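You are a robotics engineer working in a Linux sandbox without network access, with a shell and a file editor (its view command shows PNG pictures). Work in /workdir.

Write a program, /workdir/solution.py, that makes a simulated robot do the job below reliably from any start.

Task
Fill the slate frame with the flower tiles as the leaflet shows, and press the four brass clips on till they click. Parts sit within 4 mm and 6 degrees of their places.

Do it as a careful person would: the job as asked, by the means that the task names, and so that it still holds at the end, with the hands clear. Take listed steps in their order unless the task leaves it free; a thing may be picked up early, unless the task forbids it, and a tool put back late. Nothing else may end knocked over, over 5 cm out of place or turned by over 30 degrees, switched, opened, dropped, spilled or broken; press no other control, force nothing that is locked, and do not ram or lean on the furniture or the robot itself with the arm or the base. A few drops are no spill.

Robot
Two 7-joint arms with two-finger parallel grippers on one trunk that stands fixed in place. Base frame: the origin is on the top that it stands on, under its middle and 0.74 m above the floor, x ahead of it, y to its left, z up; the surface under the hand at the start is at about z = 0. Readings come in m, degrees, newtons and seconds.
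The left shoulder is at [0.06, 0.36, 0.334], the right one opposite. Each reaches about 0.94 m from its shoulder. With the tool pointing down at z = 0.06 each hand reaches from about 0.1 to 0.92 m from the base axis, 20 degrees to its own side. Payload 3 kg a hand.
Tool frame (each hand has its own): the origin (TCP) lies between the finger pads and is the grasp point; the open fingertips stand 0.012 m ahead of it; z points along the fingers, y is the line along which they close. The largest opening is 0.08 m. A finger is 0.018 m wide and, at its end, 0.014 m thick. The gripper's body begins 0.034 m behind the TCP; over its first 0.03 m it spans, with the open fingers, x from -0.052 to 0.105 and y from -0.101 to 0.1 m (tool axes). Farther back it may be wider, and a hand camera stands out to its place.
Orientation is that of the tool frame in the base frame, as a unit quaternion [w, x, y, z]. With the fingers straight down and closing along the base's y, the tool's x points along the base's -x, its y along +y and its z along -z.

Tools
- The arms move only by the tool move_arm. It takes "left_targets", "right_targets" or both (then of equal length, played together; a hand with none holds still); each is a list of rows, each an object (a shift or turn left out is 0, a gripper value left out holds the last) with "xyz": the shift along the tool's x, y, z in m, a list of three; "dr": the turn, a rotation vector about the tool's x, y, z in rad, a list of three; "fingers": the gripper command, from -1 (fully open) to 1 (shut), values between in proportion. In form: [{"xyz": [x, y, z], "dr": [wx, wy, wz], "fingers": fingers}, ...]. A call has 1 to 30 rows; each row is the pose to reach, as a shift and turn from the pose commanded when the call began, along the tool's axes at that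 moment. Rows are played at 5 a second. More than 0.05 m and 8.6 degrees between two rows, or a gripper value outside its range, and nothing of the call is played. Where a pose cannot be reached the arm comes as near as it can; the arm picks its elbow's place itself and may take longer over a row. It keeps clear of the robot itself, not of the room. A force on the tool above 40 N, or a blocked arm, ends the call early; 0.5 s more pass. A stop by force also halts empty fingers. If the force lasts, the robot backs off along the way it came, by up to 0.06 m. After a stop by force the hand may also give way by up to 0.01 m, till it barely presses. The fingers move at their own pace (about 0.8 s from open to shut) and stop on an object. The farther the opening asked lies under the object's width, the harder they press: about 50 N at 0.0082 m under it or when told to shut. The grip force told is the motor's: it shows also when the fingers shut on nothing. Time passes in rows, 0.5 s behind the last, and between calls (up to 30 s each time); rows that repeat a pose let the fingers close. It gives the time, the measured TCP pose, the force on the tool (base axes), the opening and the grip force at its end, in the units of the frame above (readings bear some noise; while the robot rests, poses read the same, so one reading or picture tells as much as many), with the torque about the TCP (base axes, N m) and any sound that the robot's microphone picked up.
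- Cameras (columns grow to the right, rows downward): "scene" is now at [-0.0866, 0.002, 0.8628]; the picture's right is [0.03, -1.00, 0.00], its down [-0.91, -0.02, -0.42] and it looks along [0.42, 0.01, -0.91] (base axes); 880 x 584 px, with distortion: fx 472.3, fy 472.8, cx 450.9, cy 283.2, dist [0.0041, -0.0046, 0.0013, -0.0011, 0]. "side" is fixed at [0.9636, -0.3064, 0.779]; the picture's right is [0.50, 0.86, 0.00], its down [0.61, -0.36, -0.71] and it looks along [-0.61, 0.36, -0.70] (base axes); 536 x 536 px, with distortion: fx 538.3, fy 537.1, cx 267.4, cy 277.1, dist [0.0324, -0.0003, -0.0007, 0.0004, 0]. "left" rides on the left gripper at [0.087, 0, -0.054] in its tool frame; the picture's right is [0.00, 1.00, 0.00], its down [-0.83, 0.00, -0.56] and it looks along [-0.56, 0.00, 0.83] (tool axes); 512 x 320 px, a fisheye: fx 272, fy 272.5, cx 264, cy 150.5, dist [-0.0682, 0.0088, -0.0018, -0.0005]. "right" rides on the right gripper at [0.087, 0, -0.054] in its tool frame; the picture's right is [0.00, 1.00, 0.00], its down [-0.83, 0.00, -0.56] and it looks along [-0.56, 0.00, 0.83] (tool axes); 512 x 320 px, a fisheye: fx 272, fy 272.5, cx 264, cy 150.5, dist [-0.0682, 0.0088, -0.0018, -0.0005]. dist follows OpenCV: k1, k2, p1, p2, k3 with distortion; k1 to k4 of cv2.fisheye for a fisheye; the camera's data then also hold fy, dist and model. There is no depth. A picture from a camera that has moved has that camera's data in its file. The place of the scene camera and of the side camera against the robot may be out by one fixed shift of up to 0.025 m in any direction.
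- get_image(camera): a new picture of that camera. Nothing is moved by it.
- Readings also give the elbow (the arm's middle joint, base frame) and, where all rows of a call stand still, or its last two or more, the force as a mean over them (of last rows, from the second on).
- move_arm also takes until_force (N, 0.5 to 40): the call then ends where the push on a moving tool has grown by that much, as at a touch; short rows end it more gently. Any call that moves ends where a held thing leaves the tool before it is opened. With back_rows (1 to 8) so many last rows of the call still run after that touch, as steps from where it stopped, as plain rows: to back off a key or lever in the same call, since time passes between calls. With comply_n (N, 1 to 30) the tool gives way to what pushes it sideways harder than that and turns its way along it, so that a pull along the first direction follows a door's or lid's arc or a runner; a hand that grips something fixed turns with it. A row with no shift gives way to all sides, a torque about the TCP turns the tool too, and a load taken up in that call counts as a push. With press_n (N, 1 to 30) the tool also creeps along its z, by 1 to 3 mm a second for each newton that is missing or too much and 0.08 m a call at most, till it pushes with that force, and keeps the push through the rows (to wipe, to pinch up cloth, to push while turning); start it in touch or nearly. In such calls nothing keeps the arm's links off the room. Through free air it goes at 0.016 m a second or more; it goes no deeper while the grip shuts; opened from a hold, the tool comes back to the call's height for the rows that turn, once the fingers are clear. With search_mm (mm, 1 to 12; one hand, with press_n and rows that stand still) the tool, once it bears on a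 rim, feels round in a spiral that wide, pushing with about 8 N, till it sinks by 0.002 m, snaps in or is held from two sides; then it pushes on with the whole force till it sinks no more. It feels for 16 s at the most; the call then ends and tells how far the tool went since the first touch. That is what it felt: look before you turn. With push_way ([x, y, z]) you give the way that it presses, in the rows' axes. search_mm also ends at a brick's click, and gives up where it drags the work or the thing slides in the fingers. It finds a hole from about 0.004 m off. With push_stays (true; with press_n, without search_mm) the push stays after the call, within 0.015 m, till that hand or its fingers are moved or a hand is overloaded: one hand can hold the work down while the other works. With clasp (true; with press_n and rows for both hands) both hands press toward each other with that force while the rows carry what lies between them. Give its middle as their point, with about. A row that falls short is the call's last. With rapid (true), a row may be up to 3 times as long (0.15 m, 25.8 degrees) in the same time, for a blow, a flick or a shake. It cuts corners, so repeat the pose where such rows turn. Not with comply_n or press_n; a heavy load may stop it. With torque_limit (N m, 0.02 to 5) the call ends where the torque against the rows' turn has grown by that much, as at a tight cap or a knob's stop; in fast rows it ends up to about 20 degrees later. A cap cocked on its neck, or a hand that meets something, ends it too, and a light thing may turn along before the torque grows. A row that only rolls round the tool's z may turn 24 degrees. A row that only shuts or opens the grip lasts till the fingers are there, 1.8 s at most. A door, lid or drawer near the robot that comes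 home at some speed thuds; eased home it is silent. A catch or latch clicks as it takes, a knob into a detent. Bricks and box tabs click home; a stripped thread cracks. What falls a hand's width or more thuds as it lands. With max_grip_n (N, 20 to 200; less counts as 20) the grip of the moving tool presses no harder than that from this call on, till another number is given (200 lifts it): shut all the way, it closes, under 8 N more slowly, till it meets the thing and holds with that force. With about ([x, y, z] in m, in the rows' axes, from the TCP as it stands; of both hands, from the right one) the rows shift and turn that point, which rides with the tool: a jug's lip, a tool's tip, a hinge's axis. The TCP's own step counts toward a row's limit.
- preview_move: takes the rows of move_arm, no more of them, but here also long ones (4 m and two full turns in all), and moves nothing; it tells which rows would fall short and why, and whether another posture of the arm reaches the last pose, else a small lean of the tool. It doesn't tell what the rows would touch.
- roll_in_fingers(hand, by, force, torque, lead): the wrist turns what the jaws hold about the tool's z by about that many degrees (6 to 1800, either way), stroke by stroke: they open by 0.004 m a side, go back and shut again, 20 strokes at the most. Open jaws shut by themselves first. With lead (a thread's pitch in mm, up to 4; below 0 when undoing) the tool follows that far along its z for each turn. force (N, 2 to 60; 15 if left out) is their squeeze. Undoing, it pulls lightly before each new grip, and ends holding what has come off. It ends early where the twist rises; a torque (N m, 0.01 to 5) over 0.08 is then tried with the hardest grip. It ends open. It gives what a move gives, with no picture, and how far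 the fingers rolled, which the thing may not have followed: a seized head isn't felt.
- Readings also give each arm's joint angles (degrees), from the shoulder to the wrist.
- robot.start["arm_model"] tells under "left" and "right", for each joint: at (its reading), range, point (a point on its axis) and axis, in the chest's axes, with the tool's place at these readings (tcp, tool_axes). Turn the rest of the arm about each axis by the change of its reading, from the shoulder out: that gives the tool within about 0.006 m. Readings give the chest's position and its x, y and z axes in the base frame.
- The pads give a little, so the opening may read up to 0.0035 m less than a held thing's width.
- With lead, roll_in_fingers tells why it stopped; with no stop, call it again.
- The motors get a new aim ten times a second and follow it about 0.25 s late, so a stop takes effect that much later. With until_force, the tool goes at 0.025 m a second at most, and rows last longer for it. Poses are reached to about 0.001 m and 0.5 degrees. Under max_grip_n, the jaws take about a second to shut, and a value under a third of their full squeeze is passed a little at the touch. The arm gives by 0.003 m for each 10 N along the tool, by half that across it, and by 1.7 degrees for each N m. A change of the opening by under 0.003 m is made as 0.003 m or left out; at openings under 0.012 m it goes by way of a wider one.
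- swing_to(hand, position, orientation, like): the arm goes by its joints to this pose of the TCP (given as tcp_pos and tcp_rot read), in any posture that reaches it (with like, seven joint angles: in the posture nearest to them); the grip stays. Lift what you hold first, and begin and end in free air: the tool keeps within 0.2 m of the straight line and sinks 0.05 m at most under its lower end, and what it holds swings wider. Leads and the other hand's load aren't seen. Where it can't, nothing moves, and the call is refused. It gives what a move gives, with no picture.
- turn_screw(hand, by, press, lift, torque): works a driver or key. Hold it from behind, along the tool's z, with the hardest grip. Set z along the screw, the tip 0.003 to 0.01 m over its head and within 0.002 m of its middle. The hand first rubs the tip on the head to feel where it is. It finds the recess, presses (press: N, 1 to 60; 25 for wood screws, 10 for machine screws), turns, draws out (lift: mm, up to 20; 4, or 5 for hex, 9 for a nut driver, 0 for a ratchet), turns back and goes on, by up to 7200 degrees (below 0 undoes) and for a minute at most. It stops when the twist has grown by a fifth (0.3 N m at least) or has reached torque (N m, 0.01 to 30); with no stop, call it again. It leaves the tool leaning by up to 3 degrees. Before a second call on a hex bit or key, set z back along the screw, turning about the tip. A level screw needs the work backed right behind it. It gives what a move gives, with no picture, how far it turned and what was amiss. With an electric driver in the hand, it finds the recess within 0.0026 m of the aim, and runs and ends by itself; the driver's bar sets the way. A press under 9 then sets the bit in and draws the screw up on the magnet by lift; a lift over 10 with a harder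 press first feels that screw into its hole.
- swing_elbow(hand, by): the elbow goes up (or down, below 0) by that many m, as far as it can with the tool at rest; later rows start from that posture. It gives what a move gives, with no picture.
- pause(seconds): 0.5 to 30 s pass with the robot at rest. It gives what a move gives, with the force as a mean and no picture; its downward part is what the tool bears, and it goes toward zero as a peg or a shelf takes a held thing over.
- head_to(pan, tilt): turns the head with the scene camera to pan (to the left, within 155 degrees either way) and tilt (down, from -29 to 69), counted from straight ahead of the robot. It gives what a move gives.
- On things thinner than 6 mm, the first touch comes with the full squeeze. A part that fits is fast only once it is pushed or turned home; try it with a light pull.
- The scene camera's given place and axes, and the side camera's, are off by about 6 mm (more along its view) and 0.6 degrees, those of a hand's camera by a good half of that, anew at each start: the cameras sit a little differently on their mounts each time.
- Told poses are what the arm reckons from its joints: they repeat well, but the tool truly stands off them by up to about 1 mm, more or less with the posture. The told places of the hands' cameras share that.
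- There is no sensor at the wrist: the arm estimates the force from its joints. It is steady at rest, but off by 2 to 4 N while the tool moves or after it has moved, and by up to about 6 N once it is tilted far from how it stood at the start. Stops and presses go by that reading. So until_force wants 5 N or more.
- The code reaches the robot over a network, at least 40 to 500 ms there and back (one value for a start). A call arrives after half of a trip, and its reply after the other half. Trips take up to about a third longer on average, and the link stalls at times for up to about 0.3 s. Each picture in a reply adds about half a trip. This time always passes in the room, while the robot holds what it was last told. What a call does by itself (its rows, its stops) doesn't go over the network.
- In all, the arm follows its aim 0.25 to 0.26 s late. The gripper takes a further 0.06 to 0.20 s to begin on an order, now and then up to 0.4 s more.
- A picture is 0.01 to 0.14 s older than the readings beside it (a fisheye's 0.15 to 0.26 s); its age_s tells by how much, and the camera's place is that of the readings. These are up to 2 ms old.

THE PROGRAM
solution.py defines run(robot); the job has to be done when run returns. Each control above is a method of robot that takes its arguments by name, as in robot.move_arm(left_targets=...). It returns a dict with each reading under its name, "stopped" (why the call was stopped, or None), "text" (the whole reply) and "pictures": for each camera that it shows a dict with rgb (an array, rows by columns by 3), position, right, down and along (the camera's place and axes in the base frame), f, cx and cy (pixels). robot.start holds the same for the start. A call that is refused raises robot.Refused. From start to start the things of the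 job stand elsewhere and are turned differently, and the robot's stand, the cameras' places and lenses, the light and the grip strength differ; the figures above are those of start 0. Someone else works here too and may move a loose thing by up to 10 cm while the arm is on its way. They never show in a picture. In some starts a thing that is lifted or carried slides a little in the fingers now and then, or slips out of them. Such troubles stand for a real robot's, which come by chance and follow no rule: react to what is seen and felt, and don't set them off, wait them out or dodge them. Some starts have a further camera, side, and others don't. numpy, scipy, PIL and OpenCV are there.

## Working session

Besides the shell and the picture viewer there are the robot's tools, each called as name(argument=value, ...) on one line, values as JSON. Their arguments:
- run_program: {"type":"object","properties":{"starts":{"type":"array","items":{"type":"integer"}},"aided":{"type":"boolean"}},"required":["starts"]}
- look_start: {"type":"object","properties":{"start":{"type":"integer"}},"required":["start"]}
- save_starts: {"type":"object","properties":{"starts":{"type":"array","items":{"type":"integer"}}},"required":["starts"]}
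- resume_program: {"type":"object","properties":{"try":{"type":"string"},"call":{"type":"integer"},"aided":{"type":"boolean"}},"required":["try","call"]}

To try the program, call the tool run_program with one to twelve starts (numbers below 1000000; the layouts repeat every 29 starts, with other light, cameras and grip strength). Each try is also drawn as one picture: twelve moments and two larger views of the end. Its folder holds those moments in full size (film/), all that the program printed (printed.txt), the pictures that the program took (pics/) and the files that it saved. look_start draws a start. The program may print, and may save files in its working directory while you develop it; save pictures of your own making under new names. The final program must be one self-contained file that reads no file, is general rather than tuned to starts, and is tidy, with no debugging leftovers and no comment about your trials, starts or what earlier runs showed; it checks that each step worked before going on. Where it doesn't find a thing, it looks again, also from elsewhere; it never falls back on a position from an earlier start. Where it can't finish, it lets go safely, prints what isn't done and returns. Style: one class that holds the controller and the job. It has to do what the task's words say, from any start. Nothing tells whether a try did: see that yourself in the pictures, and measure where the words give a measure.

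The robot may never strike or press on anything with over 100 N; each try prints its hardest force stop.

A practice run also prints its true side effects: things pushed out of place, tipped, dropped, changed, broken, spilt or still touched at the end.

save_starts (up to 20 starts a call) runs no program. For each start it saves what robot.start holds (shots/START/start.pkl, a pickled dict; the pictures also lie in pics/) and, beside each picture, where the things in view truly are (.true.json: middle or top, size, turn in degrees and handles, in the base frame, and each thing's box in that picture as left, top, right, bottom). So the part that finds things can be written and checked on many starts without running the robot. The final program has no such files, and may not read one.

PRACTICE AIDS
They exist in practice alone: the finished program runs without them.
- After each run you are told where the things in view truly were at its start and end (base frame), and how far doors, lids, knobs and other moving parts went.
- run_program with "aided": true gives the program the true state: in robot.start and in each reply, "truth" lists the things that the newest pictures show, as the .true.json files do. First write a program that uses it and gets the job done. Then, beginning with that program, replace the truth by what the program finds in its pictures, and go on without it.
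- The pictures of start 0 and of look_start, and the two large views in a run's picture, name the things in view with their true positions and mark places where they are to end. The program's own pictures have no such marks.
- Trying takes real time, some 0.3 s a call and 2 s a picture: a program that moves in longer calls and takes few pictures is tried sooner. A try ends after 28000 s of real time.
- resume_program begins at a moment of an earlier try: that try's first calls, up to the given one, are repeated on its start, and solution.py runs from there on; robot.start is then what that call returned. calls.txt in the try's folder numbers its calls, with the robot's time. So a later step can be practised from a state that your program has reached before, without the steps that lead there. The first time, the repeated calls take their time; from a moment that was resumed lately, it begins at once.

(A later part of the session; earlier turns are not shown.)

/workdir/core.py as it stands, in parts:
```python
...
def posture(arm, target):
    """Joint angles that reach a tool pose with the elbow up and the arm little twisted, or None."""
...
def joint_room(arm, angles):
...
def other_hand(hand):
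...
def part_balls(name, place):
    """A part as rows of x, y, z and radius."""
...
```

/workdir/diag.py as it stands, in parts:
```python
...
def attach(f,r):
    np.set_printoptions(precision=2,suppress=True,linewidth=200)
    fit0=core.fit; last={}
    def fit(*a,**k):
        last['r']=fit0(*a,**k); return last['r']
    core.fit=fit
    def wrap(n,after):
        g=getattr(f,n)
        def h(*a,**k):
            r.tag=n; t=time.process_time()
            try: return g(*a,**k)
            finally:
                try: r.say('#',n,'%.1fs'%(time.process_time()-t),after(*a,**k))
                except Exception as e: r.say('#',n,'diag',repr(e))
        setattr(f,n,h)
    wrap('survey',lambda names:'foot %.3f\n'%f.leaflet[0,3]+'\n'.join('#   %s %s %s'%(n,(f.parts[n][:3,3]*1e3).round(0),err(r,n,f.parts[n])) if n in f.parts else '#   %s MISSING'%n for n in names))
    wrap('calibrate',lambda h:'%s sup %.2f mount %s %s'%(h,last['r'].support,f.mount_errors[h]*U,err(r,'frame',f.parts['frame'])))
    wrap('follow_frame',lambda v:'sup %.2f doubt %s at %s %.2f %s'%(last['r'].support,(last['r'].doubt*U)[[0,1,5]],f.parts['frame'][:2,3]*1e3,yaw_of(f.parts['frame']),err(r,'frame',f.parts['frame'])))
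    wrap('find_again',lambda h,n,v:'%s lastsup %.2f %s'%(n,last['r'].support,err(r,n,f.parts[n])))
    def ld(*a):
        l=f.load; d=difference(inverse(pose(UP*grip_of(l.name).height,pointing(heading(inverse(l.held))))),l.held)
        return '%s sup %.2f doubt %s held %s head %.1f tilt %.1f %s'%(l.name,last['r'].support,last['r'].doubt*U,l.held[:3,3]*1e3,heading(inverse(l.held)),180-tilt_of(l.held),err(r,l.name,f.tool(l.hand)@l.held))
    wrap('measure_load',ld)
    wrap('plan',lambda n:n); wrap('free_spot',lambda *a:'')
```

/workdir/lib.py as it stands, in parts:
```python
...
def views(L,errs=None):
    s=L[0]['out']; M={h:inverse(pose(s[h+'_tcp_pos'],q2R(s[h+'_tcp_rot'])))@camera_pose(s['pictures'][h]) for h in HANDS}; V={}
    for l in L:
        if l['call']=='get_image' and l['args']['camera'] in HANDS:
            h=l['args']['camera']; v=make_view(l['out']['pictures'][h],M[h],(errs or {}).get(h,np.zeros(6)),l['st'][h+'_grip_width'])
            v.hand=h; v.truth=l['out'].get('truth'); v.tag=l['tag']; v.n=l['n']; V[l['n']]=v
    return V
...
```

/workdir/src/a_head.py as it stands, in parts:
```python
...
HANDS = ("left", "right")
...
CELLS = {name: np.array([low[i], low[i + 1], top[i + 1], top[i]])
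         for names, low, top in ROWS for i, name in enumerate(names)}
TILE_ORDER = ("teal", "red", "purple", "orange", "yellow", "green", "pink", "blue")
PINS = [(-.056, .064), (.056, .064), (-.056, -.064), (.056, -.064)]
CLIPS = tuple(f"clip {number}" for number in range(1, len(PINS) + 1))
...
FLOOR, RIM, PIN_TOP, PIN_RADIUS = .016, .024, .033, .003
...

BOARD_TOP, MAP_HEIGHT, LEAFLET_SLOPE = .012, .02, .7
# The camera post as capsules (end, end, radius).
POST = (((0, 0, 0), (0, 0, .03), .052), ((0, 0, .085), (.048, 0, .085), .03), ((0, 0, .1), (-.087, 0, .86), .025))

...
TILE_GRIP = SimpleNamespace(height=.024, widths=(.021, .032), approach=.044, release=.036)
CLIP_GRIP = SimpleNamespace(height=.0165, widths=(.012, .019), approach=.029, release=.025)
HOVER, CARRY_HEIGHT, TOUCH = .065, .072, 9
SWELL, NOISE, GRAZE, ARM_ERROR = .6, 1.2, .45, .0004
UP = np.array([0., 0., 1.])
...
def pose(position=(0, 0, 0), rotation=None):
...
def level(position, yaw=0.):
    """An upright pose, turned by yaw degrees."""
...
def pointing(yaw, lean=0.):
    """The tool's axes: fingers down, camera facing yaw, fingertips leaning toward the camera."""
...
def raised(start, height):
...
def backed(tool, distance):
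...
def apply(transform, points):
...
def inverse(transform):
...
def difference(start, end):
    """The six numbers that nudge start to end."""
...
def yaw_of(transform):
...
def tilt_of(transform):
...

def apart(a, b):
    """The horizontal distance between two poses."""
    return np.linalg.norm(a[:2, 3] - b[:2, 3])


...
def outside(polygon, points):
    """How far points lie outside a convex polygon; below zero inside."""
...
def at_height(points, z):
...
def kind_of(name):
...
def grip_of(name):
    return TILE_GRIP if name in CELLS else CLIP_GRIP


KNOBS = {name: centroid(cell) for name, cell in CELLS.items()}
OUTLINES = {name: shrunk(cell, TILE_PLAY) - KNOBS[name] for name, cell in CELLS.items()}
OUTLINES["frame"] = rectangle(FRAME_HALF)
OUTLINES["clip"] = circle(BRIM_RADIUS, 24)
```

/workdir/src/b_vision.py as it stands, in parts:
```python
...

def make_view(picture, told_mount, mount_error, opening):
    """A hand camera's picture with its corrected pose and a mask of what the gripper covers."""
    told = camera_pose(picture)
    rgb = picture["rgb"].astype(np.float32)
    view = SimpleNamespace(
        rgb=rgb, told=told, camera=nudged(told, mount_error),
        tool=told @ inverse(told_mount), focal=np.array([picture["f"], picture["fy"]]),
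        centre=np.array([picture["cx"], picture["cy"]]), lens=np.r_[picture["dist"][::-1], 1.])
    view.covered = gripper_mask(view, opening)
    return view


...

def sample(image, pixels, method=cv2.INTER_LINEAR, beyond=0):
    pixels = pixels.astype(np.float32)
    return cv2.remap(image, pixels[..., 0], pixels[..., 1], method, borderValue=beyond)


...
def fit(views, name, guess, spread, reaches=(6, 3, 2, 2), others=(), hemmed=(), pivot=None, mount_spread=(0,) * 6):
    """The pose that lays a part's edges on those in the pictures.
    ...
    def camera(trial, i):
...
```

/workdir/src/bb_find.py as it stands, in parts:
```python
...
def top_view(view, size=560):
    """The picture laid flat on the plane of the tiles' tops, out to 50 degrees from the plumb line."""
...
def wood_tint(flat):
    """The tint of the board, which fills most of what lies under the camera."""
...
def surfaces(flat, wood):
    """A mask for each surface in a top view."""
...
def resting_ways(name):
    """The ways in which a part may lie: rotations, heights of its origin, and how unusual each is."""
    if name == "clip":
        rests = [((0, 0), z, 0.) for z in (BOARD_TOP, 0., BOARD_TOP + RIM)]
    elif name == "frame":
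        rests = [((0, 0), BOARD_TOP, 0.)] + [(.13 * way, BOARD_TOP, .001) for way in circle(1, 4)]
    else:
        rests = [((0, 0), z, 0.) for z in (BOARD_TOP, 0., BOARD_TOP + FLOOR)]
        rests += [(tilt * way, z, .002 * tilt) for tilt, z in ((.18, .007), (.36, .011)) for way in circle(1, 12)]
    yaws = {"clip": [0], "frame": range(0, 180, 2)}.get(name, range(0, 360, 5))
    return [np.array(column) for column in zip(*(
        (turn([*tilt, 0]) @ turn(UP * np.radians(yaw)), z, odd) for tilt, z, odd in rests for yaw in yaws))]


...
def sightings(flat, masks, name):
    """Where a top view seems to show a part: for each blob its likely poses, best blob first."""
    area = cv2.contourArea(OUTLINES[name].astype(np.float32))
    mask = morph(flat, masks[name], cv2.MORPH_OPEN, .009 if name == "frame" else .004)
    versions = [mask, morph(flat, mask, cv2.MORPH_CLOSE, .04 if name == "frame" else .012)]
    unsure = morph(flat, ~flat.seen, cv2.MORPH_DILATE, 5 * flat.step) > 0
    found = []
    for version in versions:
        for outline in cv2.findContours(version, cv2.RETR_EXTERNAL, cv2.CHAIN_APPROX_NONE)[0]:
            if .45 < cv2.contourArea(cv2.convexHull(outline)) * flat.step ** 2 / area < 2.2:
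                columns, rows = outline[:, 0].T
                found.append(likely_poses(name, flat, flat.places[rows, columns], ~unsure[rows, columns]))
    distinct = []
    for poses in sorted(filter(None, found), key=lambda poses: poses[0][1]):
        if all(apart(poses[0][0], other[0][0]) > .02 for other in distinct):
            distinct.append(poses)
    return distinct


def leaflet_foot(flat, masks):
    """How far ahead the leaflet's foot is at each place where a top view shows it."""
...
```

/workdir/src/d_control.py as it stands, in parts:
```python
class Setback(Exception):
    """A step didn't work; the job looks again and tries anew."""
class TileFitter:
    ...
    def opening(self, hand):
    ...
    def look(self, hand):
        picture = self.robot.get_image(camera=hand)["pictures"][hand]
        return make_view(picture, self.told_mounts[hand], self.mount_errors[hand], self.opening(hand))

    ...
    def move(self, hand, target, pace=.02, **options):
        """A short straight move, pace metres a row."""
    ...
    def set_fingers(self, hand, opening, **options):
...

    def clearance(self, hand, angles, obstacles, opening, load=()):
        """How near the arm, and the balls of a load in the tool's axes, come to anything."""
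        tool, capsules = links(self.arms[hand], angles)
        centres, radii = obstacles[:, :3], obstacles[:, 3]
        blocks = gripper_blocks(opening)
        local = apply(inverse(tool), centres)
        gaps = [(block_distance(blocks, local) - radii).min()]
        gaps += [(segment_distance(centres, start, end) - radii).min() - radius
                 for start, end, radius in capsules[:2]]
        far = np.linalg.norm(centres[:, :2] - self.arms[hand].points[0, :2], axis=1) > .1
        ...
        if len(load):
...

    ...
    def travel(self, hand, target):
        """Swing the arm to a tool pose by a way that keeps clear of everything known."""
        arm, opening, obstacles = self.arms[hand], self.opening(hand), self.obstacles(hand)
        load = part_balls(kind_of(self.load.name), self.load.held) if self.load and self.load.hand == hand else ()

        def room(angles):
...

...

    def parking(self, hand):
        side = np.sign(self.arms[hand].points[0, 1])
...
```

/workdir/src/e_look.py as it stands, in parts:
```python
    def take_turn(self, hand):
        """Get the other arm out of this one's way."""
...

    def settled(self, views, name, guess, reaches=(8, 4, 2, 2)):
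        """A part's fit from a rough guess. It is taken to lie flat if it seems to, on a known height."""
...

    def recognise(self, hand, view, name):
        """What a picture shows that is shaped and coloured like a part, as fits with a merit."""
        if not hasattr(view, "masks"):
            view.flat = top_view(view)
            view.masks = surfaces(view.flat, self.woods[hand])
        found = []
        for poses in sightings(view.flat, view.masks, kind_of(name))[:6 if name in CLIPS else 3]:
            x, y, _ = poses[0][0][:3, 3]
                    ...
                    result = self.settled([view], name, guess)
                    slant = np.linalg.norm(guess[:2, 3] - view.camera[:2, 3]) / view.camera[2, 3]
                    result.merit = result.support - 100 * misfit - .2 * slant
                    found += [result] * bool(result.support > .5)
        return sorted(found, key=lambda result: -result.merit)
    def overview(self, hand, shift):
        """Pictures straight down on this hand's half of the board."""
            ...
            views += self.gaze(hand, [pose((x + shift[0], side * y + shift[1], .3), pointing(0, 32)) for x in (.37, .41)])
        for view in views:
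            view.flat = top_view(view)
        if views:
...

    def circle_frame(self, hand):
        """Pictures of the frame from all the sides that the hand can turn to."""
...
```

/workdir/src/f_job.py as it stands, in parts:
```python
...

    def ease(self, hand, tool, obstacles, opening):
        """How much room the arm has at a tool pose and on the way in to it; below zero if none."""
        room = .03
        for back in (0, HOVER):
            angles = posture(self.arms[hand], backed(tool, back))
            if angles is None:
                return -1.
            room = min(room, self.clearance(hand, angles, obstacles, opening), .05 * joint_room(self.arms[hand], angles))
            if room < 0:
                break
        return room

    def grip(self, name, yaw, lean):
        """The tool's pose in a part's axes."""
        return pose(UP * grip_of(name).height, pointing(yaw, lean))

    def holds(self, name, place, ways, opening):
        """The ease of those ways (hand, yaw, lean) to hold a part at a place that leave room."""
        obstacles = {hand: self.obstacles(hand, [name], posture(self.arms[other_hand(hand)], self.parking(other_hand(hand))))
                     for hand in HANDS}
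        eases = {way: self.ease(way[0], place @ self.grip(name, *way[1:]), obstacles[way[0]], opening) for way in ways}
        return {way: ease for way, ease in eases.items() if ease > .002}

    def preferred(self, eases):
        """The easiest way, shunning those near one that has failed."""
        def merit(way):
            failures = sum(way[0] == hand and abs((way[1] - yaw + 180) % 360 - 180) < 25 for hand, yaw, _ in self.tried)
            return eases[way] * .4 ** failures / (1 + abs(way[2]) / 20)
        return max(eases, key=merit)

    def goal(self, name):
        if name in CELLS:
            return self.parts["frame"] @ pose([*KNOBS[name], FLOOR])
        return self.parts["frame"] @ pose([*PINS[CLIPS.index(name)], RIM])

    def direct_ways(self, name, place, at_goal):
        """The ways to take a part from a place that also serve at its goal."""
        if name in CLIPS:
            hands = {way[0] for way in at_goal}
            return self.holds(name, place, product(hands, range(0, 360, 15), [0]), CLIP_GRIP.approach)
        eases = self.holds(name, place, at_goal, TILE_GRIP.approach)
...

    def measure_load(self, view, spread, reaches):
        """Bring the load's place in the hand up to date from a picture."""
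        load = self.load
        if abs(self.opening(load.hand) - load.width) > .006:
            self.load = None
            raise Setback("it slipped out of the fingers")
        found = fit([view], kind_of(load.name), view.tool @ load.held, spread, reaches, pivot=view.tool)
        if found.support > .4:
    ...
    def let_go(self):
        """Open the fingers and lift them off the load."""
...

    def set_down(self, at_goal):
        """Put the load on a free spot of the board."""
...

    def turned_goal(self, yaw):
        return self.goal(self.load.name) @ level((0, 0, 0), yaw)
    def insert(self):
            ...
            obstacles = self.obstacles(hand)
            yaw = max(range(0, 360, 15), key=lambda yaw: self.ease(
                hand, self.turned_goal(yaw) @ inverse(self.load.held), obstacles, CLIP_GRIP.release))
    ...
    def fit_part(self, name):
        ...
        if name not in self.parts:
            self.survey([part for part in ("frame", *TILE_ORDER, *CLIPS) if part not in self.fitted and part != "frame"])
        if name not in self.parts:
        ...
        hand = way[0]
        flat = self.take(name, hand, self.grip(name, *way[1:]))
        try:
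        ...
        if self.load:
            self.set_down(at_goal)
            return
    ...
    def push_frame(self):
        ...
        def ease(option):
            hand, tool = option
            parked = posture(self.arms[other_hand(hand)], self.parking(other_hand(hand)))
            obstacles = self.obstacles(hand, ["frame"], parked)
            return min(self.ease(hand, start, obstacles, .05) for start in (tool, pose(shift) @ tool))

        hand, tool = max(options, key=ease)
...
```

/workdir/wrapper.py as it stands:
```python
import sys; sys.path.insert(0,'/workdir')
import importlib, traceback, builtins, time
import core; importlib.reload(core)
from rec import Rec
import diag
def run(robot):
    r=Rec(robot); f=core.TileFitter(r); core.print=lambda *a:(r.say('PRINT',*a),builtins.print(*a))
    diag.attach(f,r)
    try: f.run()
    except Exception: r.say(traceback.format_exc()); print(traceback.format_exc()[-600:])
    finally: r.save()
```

```bash
cd /workdir && cp wrapper.py solution.py && python3 - <<'E'
p='src/e_look.py'; s=open(p).read()
a=s.index('    def settled('); b=s.index('    def recognise')
s=s[:a]+'''    def settled(self, views, name, guess):
        """A part's fit from a rough guess. If it seems to lie flat, it is put on the nearest surface."""
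        kind = kind_of(name)
        others = [(other, place) for other, place in self.others(name) if .025 < apart(place, guess) < .2]
        spread = {"frame": (.01, .01, .003, .05, .05, .05), "clip": (.006, .006, .008, 0, 0, 0)}.get(
            kind, (.006, .006, .008, .15, .15, .1))
        found = fit(views, kind, guess, spread, (9, 5, 3, 2), others)
        height = min(SURFACES, key=lambda z: abs(z - found.pose[2, 3]))
        if tilt_of(found.pose) < (3 if kind == "frame" else 7):
            eye, origin = views[-1].camera[:3, 3], found.pose[:3, 3]
            upright = level(eye + (origin - eye) * (eye[2] - height) / (eye[2] - origin[2]), yaw_of(found.pose))
            flat = fit(views, kind, upright, np.multiply(spread, (1, 1, 0, 0, 0, 1)), (4, 2, 2), others)
            if flat.support > found.support - .2:
                return flat
        return found

'''+s[b:]
s=s.replace('''                    slant = np.linalg.norm(guess[:2, 3] - view.camera[:2, 3]) / view.camera[2, 3]
                    result.merit = result.support - 100 * misfit - .2 * slant
''','''                    result.merit = result.support - 100 * misfit - .2 * slant(view, guess)
''')
s=s.replace('''    def recognise(self, hand, view, name):''','''    def recognise(self, view, name):''')
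s=s.replace('''        if not hasattr(view, "masks"):
            view.flat = top_view(view)
            view.masks = surfaces(view.flat, self.woods[hand])
        found = []
        for poses in sightings(view.flat, view.masks, kind_of(name))''','''        found = []
        for poses in sightings(*self.mapped(view), kind_of(name))''')
s=s.replace('''    def recognise(self''','''    def mapped(self, view):
        """A picture's top view and the masks of the surfaces in it."""
        if not hasattr(view, "flat"):
            view.flat = top_view(view)
            view.masks = surfaces(view.flat, self.woods.setdefault(view.hand, wood_tint(view.flat)))
        return view.flat, view.masks

    def recognise(self''')
a=s.index('        for view in views:\n            view.flat = top_view(view)'); b=s.index('    def circle_frame')
s=s[:a]+'''        return views[::-1]

    def survey(self, names):
        """Find parts on the board, looking from other places too while some are missing."""
        views = []
        for shift in ((0, 0), (-.04, .08), (.03, -.08)):
            views += [view for hand in HANDS for view in self.overview(hand, shift)]
            feet = [x for view in views for x in leaflet_foot(*self.mapped(view))]
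            if len(feet) > 50:
                self.leaflet = level((np.percentile(feet, 10), 0, 0))
            self.parts = {name: place for name, place in self.parts.items() if name not in names}
            seen = {kind: sorted((found for view in views for found in self.recognise(view, kind)),
                                 key=lambda found: -found.merit) for kind in {kind_of(name) for name in names}}
            for name in names:
                for found in seen[kind_of(name)]:
                    near = sorted((view for view in views if slant(view, found.pose) < 1.1),
                                  key=lambda view: -slant(view, found.pose))
                    place = self.settled(near, name, found.pose).pose if near else found.pose
                    if self.is_new(name, place):
                        self.parts[name] = place
                        break
            if all(name in self.parts for name in names):
                return

    def is_new(self, name, place):
        """Whether a part seen at a place can't be some other part that is known."""
        return name not in CLIPS or all(apart(place, other) > .026 for _, other in self.others(name))

'''+s[b:]
s=s.replace('''[:6 if name in CLIPS else 3]''','''[:6 if kind_of(name) == "clip" else 3]''')
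open(p,'w').write(s)

p='src/b_vision.py'; s=open(p).read()
s=s.replace('def make_view(picture, told_mount','def make_view(hand, picture, told_mount').replace('rgb=rgb, told=told, camera','hand=hand, rgb=rgb, camera')
s=s.replace('''def sample(image''','''def slant(view, place):
    """The tangent of the angle between the plumb line and the line of sight to a place."""
    return apart(view.camera, place) / (view.camera[2, 3] - place[2, 3])


def sample(image''')
open(p,'w').write(s)
p='lib.py'; s=open(p).read(); s=s.replace("make_view(l['out']","make_view(h,l['out']"); open(p,'w').write(s)

p='src/bb_find.py'; s=open(p).read()
s=s.replace('''rests = [((0, 0), z, 0.) for z in (BOARD_TOP, 0., BOARD_TOP + RIM)]''','''rests = [((0, 0), z, .02 * abs(z - BOARD_TOP)) for z in SURFACES]''')
s=s.replace('''rests = [((0, 0), z, 0.) for z in (BOARD_TOP, 0., BOARD_TOP + FLOOR)]''','''rests = [((0, 0), z, .02 * abs(z - BOARD_TOP)) for z in SURFACES]''')
open(p,'w').write(s)

p='src/a_head.py'; s=open(p).read()
s=s.replace('''BOARD_TOP, MAP_HEIGHT, LEAFLET_SLOPE = .012, .02, .7
''','''BOARD_TOP, MAP_HEIGHT, LEAFLET_SLOPE = .012, .02, .7
SURFACES = (0., BOARD_TOP, BOARD_TOP + FLOOR, BOARD_TOP + RIM)
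''')
s=s.replace('''HOVER, CARRY_HEIGHT, TOUCH = .065, .072, 9
''','''YAWS = range(0, 360, 15)
LEANS = ((0, 12, -12), (24, -24), (36, -36, 44), (50, 55), (60, 65, 70))
HOVER, CARRY_HEIGHT, TOUCH = .065, .072, 9
''')
s=s.replace('''def apart(a, b):''','''def is_flat(place):
    return tilt_of(place) < .01


def apart(a, b):''')
s=s.replace('''    return TILE_GRIP if name in CELLS else CLIP_GRIP
''','''    return TILE_GRIP if name in CELLS else CLIP_GRIP


def grasp(name, yaw, lean):
    """The tool's pose in a part's axes. Leaning far, it takes the part with the tips of its fingers."""
    return backed(pose(UP * grip_of(name).height, pointing(yaw, lean)), .004 * (lean > 40))


def lifted(tool, load=()):
    """Where a tool goes to have its fingers and the balls of its load above everything on the board."""
    tool = backed(tool, .04 * np.hypot(*tool[:2, 2]))
    lowest = min([tool[2, 3] - TILE_GRIP.height] + [apply(tool, ball[:3])[2] - ball[3] for ball in load])
    return raised(tool, max(0., CARRY_HEIGHT - lowest))
''')
open(p,'w').write(s)

p='src/d_control.py'; s=open(p).read()
s=s.replace('make_view(picture,','make_view(hand, picture,')
s=s.replace('''        load = part_balls(kind_of(self.load.name), self.load.held) if self.load and self.load.hand == hand else ()
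''','''        load = self.load_balls(hand)
''')
s=s.replace('''    def clearance(self''','''    def load_balls(self, hand):
        """What a hand holds, as balls in the tool's axes."""
        return part_balls(kind_of(self.load.name), self.load.held) if self.load and self.load.hand == hand else ()

    def clearance(self''')
s=s.replace('''    def parking(self''','''    def can_reach(self, hand, target):
        """Whether the robot itself finds a clear posture for a tool pose."""
        step = difference(self.aims[hand], target)
        text = self.robot.preview_move(**{hand + "_targets": [{"xyz": list(step[:3]), "dr": list(step[3:])}]})["text"]
        return "every row is in reach" in text or "another posture of the arm reaches" in text

    def lift(self, hand):
        self.move(hand, lifted(self.aims[hand], self.load_balls(hand)), .008)

    def parking(self''')
open(p,'w').write(s)

p='src/f_job.py'; s=open(p).read()
a=s.index('    def ease('); b=s.index('    def measure_load')
s=s[:a]+'''    def ease(self, hand, tool, obstacles, opening):
        """How much room the arm has at a tool pose and on the ways in and out; below zero if none."""
        arm, room = self.arms[hand], .03
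        for stop in [tool, backed(tool, HOVER)] + [lifted(tool)] * bool(tilt_of(tool) < 160):
            angles = posture(arm, stop)
            if angles is None:
                return -1.
            room = min(room, self.clearance(hand, angles, obstacles, opening), .08 * joint_room(arm, angles))
            if room < 0:
                break
        return room / (1 + .3 * angles[4] ** 2)

    def surroundings(self, hand, name):
        """The obstacles that a hand meets when it handles a part, with the other arm parked."""
        other = other_hand(hand)
        return self.obstacles(hand, [name], posture(self.arms[other], self.parking(other)))

    def holds(self, name, place, ways, opening):
        """The ease of those ways (hand, yaw, lean) to hold a part at a place that leave room."""
        obstacles = {hand: self.surroundings(hand, name) for hand in HANDS}
        eases = {way: self.ease(way[0], place @ grasp(name, *way[1:]), obstacles[way[0]], opening) for way in ways}
        return {way: ease for way, ease in eases.items() if ease > .002}

    def choose(self, name, eases):
        """The easiest way that the robot can reach, shunning those near one that has failed."""
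        def merit(way):
            failures = sum(way[0] == hand and abs((way[1] - yaw + 180) % 360 - 180) < 25 for hand, yaw, _ in self.tried)
            return eases[way] * .5 ** failures / (1 + abs(way[2]) / 30)

        for way in sorted(eases, key=merit, reverse=True)[:12]:
            self.take_turn(way[0])
            if self.can_reach(way[0], self.parts[name] @ grasp(name, *way[1:])):
                return way
        return None

    def goal(self, name):
        if name in CELLS:
            return self.parts["frame"] @ pose([*KNOBS[name], FLOOR])
        return self.parts["frame"] @ pose([*PINS[CLIPS.index(name)], RIM])

    def direct_ways(self, name, place, at_goal):
        """The ways to take a part from a place that also serve at its goal, and leave room enough."""
        if name in CLIPS:
            eases = self.holds(name, place, product({way[0] for way in at_goal}, YAWS, [0]), CLIP_GRIP.approach)
        else:
            eases = self.holds(name, place, at_goal, TILE_GRIP.approach)
            eases = {way: 1.5 / (1 / ease + 1 / at_goal[way]) for way, ease in eases.items()}
        return {way: ease for way, ease in eases.items() if ease > .004}

    def plan(self, name):
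        """A way to take a part, whether it can go straight to its goal so, and the ways that serve there."""
        at_goal = self.holds(name, self.goal(name), product(HANDS, YAWS, [0]), grip_of(name).release)
        if not at_goal:
            raise Setback("no hand has room at the frame")
        place = self.parts[name]
        way = is_flat(place) and self.choose(name, self.direct_ways(name, place, at_goal))
        if way:
            return way, True, at_goal
        eases = {}
        for leans in LEANS:
            eases.update(self.holds(name, place, product(HANDS, YAWS, leans), grip_of(name).approach))
            if leans is LEANS[-1] or max(eases.values(), default=0) > .008 and len(self.tried) < 3:
                way = self.choose(name, eases)
                if way:
                    return way, False, at_goal
        raise Setback("no hand has room to take it")

    def free_spot(self, grip, at_goal):
        """A pose on the board to set the load down at with a grip, so that it can be taken anew for its goal."""
        hand, name = self.load.hand, self.load.name
        frame, foot = self.parts["frame"], self.leaflet[0, 3]
        spots = np.array(list(product(foot - np.arange(.06, .29, .02), frame[1, 3] + np.arange(-.3, .31, .02))))
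        things = np.vstack([part_balls(kind_of(other), place) for other, place in self.parts.items()])
        room = (cdist(spots, things[:, :2]) - things[:, 3]).min(1) - np.linalg.norm(OUTLINES[kind_of(name)], axis=1).max()
        room[outside(OUTLINES["frame"], apply(inverse(frame), at_height(spots, 0.))) < 0] = -1
        obstacles = self.obstacles(hand)
        for i in np.argsort(.04 * np.abs(spots[:, 1]) - np.minimum(room, .025))[:60]:
            if room[i] < .004:
                continue
            places = [level([*spots[i], BOARD_TOP], yaw) for yaw in YAWS[::2]]
            eases = [self.ease(hand, place @ grip, obstacles, grip_of(name).release) for place in places]
            for j in np.argsort(eases)[::-1][:4]:
                if (eases[j] > .006 and self.direct_ways(name, places[j], at_goal)
                        and self.can_reach(hand, places[j] @ grip)):
                    return places[j]
        raise Setback("no free spot was found on the board")

    # ------------------------------------------------------------------------------ handling

    def find_again(self, name, views):
        """Bring a part's place up to date from close pictures."""
        last = self.parts[name]
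        found = self.settled(views, name, last)
        if len(views) == 1 or found.support < .7:
            rivals = [rival for rival in self.recognise(views[-1], name) if self.is_new(name, rival.pose)]
            found = max([found, *rivals], key=lambda result: result.support + .08 * (result is found))
        if found.support < .5:
            del self.parts[name]
            raise Setback("it isn't where it was")
        self.parts[name] = found.pose
        change = difference(last, found.pose)
        if np.linalg.norm(change[:3]) > .015 or np.linalg.norm(change[3:6 if name in CELLS else 5]) > .2:
            raise Setback("it lies otherwise than was thought")

    def take(self, name, hand, grip):
        """Grasp a part and lift it; tell whether it sits in the hand as planned."""
        self.set_fingers(hand, grip_of(name).approach)
        planned, handle = self.parts[name], UP * grip_of(name).height
        self.travel(hand, backed(planned @ grip, HOVER))
        views = []
        for back in (.032, 0):
            views.append(self.look(hand))
            self.find_again(name, views)
            tool = pose(apply(self.parts[name], handle) - apply(planned, handle)) @ planned @ grip
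            self.move(hand, backed(tool, back), .005, until_force=TOUCH + 3)
            if np.linalg.norm(difference(self.tool(hand), backed(tool, back))[:3]) > .003:
                raise Setback("the fingers didn't get to it")
        self.set_fingers(hand, 0.)
        narrowest, widest = grip_of(name).widths
        if not narrowest < self.opening(hand) < widest:
            raise Setback("the grasp missed")
        place = self.parts.pop(name)
        held = inverse(self.tool(hand)) @ place
        held[1, 3] -= apply(held, handle)[1]
        self.load = SimpleNamespace(name=name, hand=hand, held=held, width=self.opening(hand))
        self.measure_load(self.look(hand), (.0015, .001, 0, 0, 0, .04 * (name in CELLS)), (8, 4, 2, 2))
        self.lift(hand)
        return is_flat(place) and is_flat(planned)

'''+s[b:]
a=s.index('    def set_down('); b=s.index('    def turned_goal')
s=s[:a]+'''    def set_down(self, way, at_goal):
        """Put the load on a free spot of the board."""
        hand, name = self.load.hand, self.load.name
        grip = grasp(name, way[1], np.clip(way[2], -24, 52))
        spot = self.free_spot(grip, at_goal)
        self.travel(hand, lifted(spot @ grip, self.load_balls(hand)))
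        self.check_grip()
        self.move(hand, raised(spot @ grip, .025), .006, until_force=TOUCH)
        self.move(hand, raised(spot @ grip, -.006), .004, until_force=TOUCH)
        self.let_go()
        self.parts[name] = spot

'''+s[b:]
s=s.replace('''        load = self.load
        if abs(self.opening(load.hand) - load.width) > .006:
            self.load = None
            raise Setback("it slipped out of the fingers")
''','''        self.check_grip()
        load = self.load
''')
s=s.replace('''    def measure_load(''','''    def check_grip(self):
        if self.opening(self.load.hand) < self.load.width / 2:
            self.load = None
            raise Setback("it slipped out of the fingers")

    def measure_load(''')
s=s.replace('''        flat = self.take(name, hand, self.grip(name, *way[1:]))''','''        flat = self.take(name, hand, grasp(name, *way[1:]))''').replace('self.set_down(at_goal)','self.set_down(way, at_goal)')
s=s.replace('''yaw = max(range(0, 360, 15), key''','''yaw = max(YAWS, key''')
s=s.replace('''            hand, tool = option
            parked = posture(self.arms[other_hand(hand)], self.parking(other_hand(hand)))
            obstacles = self.obstacles(hand, ["frame"], parked)
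            return min(self.ease(hand, start, obstacles, .05) for start in (tool, pose(shift) @ tool))
''','''            hand, tool = option
            return min(self.ease(hand, stop, self.surroundings(hand, "frame"), .05) for stop in (tool, pose(shift) @ tool))
''')
s=s.replace('''[part for part in ("frame", *TILE_ORDER, *CLIPS) if part not in self.fitted and part != "frame"]''','''[part for part in (*TILE_ORDER, *CLIPS) if part not in self.fitted]''')
open(p,'w').write(s)
p='diag.py'; s=open(p).read()
s=s.replace("lambda h,n,v:'%s lastsup","lambda n,v:'%s lastsup"); open(p,'w').write(s)
E
./build.sh; cat > sm.py <<'E'
"""python3 sm.py NNN.. : short summary of runs"""
import sys,glob,re
for pre in sys.argv[1:]:
  for d in sorted(glob.glob(f'/workdir/runs/{pre}*')):
    out=[]
    for l in open(d+'/trace.txt'):
        w=l.split()
        if l.startswith('plan'): out.append('\n  '+re.sub(r"[',()]",'',l[5:].strip()).replace('right','R').replace('left','L').replace(' True','').replace('False','stage'))
        elif l.startswith('gap'): out.append(('search ' if 'after' in l else '')+'gap %.1f'%(float(w[-1])*1e3))
        elif l.startswith('seat'): out.append('seat '+re.sub(r' +',' ',' '.join(w[2:])))
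        elif l.startswith(('PRINT','Traceback')) or 'REFUSED' in l or 'Error' in l and 'diag' not in l: out.append('<'+l.strip().replace('PRINT ','')[:110]+'>')
        elif l.startswith('flecks'): out.append('flecks %.3f'%float(w[1]))
    print(d[14:],' '.join(out))
E
```

```text
(no output)
```

run_program(starts=[2], aided=true)

```text
start 2: the program ran to its end; ended at 635 s after 386 calls; force stops 0; side effects: none; picture: runs/019_start2/film.png
truly, at the start (base frame, m): slate frame middle [0.32, -0.07, 0.028], turned -90.0 degrees; green flower tile middle [0.18, -0.425, 0.021], turned 46.0 degrees; yellow flower tile middle [0.369, 0.125, 0.026], turned -125.0 degrees; blue flower tile middle [0.363, -0.274, 0.028], turned 0.0 degrees; pink flower tile middle [0.172, 0.246, 0.014], turned 94.0 degrees; red flower tile middle [0.218, -0.273, 0.026], turned 19.0 degrees; teal flower tile middle [0.431, 0.307, 0.028], turned -80.0 degrees; orange flower tile middle [0.167, -0.027, 0.014], turned -56.0 degrees; purple flower tile middle [0.42, -0.424, 0.028], turned -80.0 degrees; brass clip middle [0.467, 0.076, 0.02], turned 35.0 degrees; brass clip middle [0.489, -0.033, 0.02], turned 84.0 degrees; brass clip middle [0.454, -0.136, 0.02], turned -176.0 degrees; brass clip middle [0.456, 0.148, 0.02], turned 144.0 degrees; tile panel leaflet middle [0.652, -0.07, 0.133], turned -90.0 degrees; rubber stamp middle [0.848, -0.26, 0.179], turned -90.0 degrees; panel ware board middle [0.375, -0.07, 0.006], turned -90.0 degrees
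truly, at the end (base frame, m): slate frame middle [0.32, -0.07, 0.028], turned -90.0 degrees; green flower tile middle [0.296, 0.01, 0.044], turned -90.0 degrees; yellow flower tile middle [0.297, -0.044, 0.042], turned -90.0 degrees; blue flower tile middle [0.363, -0.274, 0.028], turned 0.0 degrees; pink flower tile middle [0.336, 0.124, 0.026], turned 120.0 degrees; red flower tile middle [0.344, 0.011, 0.042], turned -90.0 degrees; teal flower tile middle [0.345, -0.041, 0.044], turned -90.0 degrees; orange flower tile middle [0.344, -0.097, 0.042], turned -90.0 degrees; purple flower tile middle [0.346, -0.151, 0.044], turned -90.0 degrees; brass clip middle [0.467, 0.076, 0.02], turned 35.0 degrees; brass clip middle [0.489, -0.033, 0.02], turned 83.0 degrees; brass clip middle [0.454, -0.136, 0.02], turned -176.0 degrees; brass clip middle [0.456, 0.148, 0.02], turned 144.0 degrees
red: the arm found no way to a pose
green: the arm found no way to a pose
pink: the frame isn't where it was
pink: the frame isn't where it was
pink: the frame isn't where it was
pink: the frame isn't where it was
pink: the frame isn't where it was
pink: the frame isn't where it was
pink: the frame isn't where it was
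Not done: pink, blue, clip 1, clip 2, clip 3, clip 4
```

```bash
cd /workdir && python3 sm.py 019; grep -A14 "^# survey" runs/019*/trace.txt | grep "^#" | sed -n 11,26p
```

```text
019_start2 flecks -0.064 
  teal R 105 0 gap -0.2 seat 1.0 [-0.5 -0.6 0. 0. 0. 0.3] 
  red L 180 -12 stage <71 swing_to REFUSED it found no way there; nothing moved> <red: the arm found no way to a pose> 
  red L 210 -12 stage 
  red R 210 0 gap -0.9 seat 0.87 [ 1. 0.5 -0. -0. 0. 0. ] 
  purple R 135 0 gap -1.5 seat 1.0 [ 0.3 -0.9 0. -0. -0. 0.3] 
  orange L 0 0 gap -0.9 seat 0.99 [-2.3 0.6 -0. 0. -0. 0.1] 
  yellow R 255 0 gap 0.1 seat 1.0 [ 0.3 1.1 -0. -0. -0. 0.1] 
  green R 300 60 stage <180 swing_to REFUSED it found no way there; nothing moved> <green: the arm found no way to a pose> 
  green L 330 55 stage 
  green R 135 0 gap -0.5 seat 0.74 [-0.3 -1.8 0. 0. 0. -1.3] 
  pink R 30 -12 stage 
  pink L 90 0 <pink: the frame isn't where it was> 
  pink L 270 0 <pink: the frame isn't where it was> 
  pink L 240 0 <pink: the frame isn't where it was> 
  pink R 75 0 <pink: the frame isn't where it was> 
  pink R 270 0 <pink: the frame isn't where it was> 
  pink R 105 0 <pink: the frame isn't where it was> 
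  pink R 285 0 <pink: the frame isn't where it was> <Not done: pink, blue, clip 1, clip 2, clip 3, clip 4>
# survey 3.9s foot 0.557
#   teal [437. 305.  12.] ERR [-0.5 -1.3  0. ] dyaw -0.1 tilt 0/0
#   red [ 213. -272.   12.] ERR [0.4 0.1 0.5] dyaw 0.2 tilt 0/0
#   purple [ 424. -428.   12.] ERR [-0.3 -0.6  0. ] dyaw -0.4 tilt 0/0
#   orange [168. -25.   0.] ERR [0.7 0.9 0.5] dyaw -0.1 tilt 0/0
#   yellow [364. 130.  12.] ERR [-0.9 -0.1  0.5] dyaw 0.6 tilt 0/0
#   green [ 183. -431.    4.] ERR [ 2.9 -2.7 -0.5] dyaw -0.6 tilt 14/15
#   pink [175. 249.   0.] ERR [ 0.3 -0.1  0.5] dyaw 0.0 tilt 0/0
#   blue [ 365. -275.   12.] ERR [ 0.1 -0.3  0. ] dyaw -0.3 tilt 0/0
#   clip 1 [489. -34.  12.] ERR [ 0.3 -0.9  0. ] dyaw 0.0 tilt 0/0
#   clip 2 [467.  76.  12.] ERR [ 0.1 -0.5  0. ] dyaw 0.0 tilt 0/0
#   clip 3 [456. 147.  12.] ERR [-0.1 -0.9  0. ] dyaw 0.0 tilt 0/0
#   clip 4 [ 454. -137.   12.] ERR [-0.3 -0.6  0. ] dyaw 0.0 tilt 0/0
# plan 0.3s teal
```

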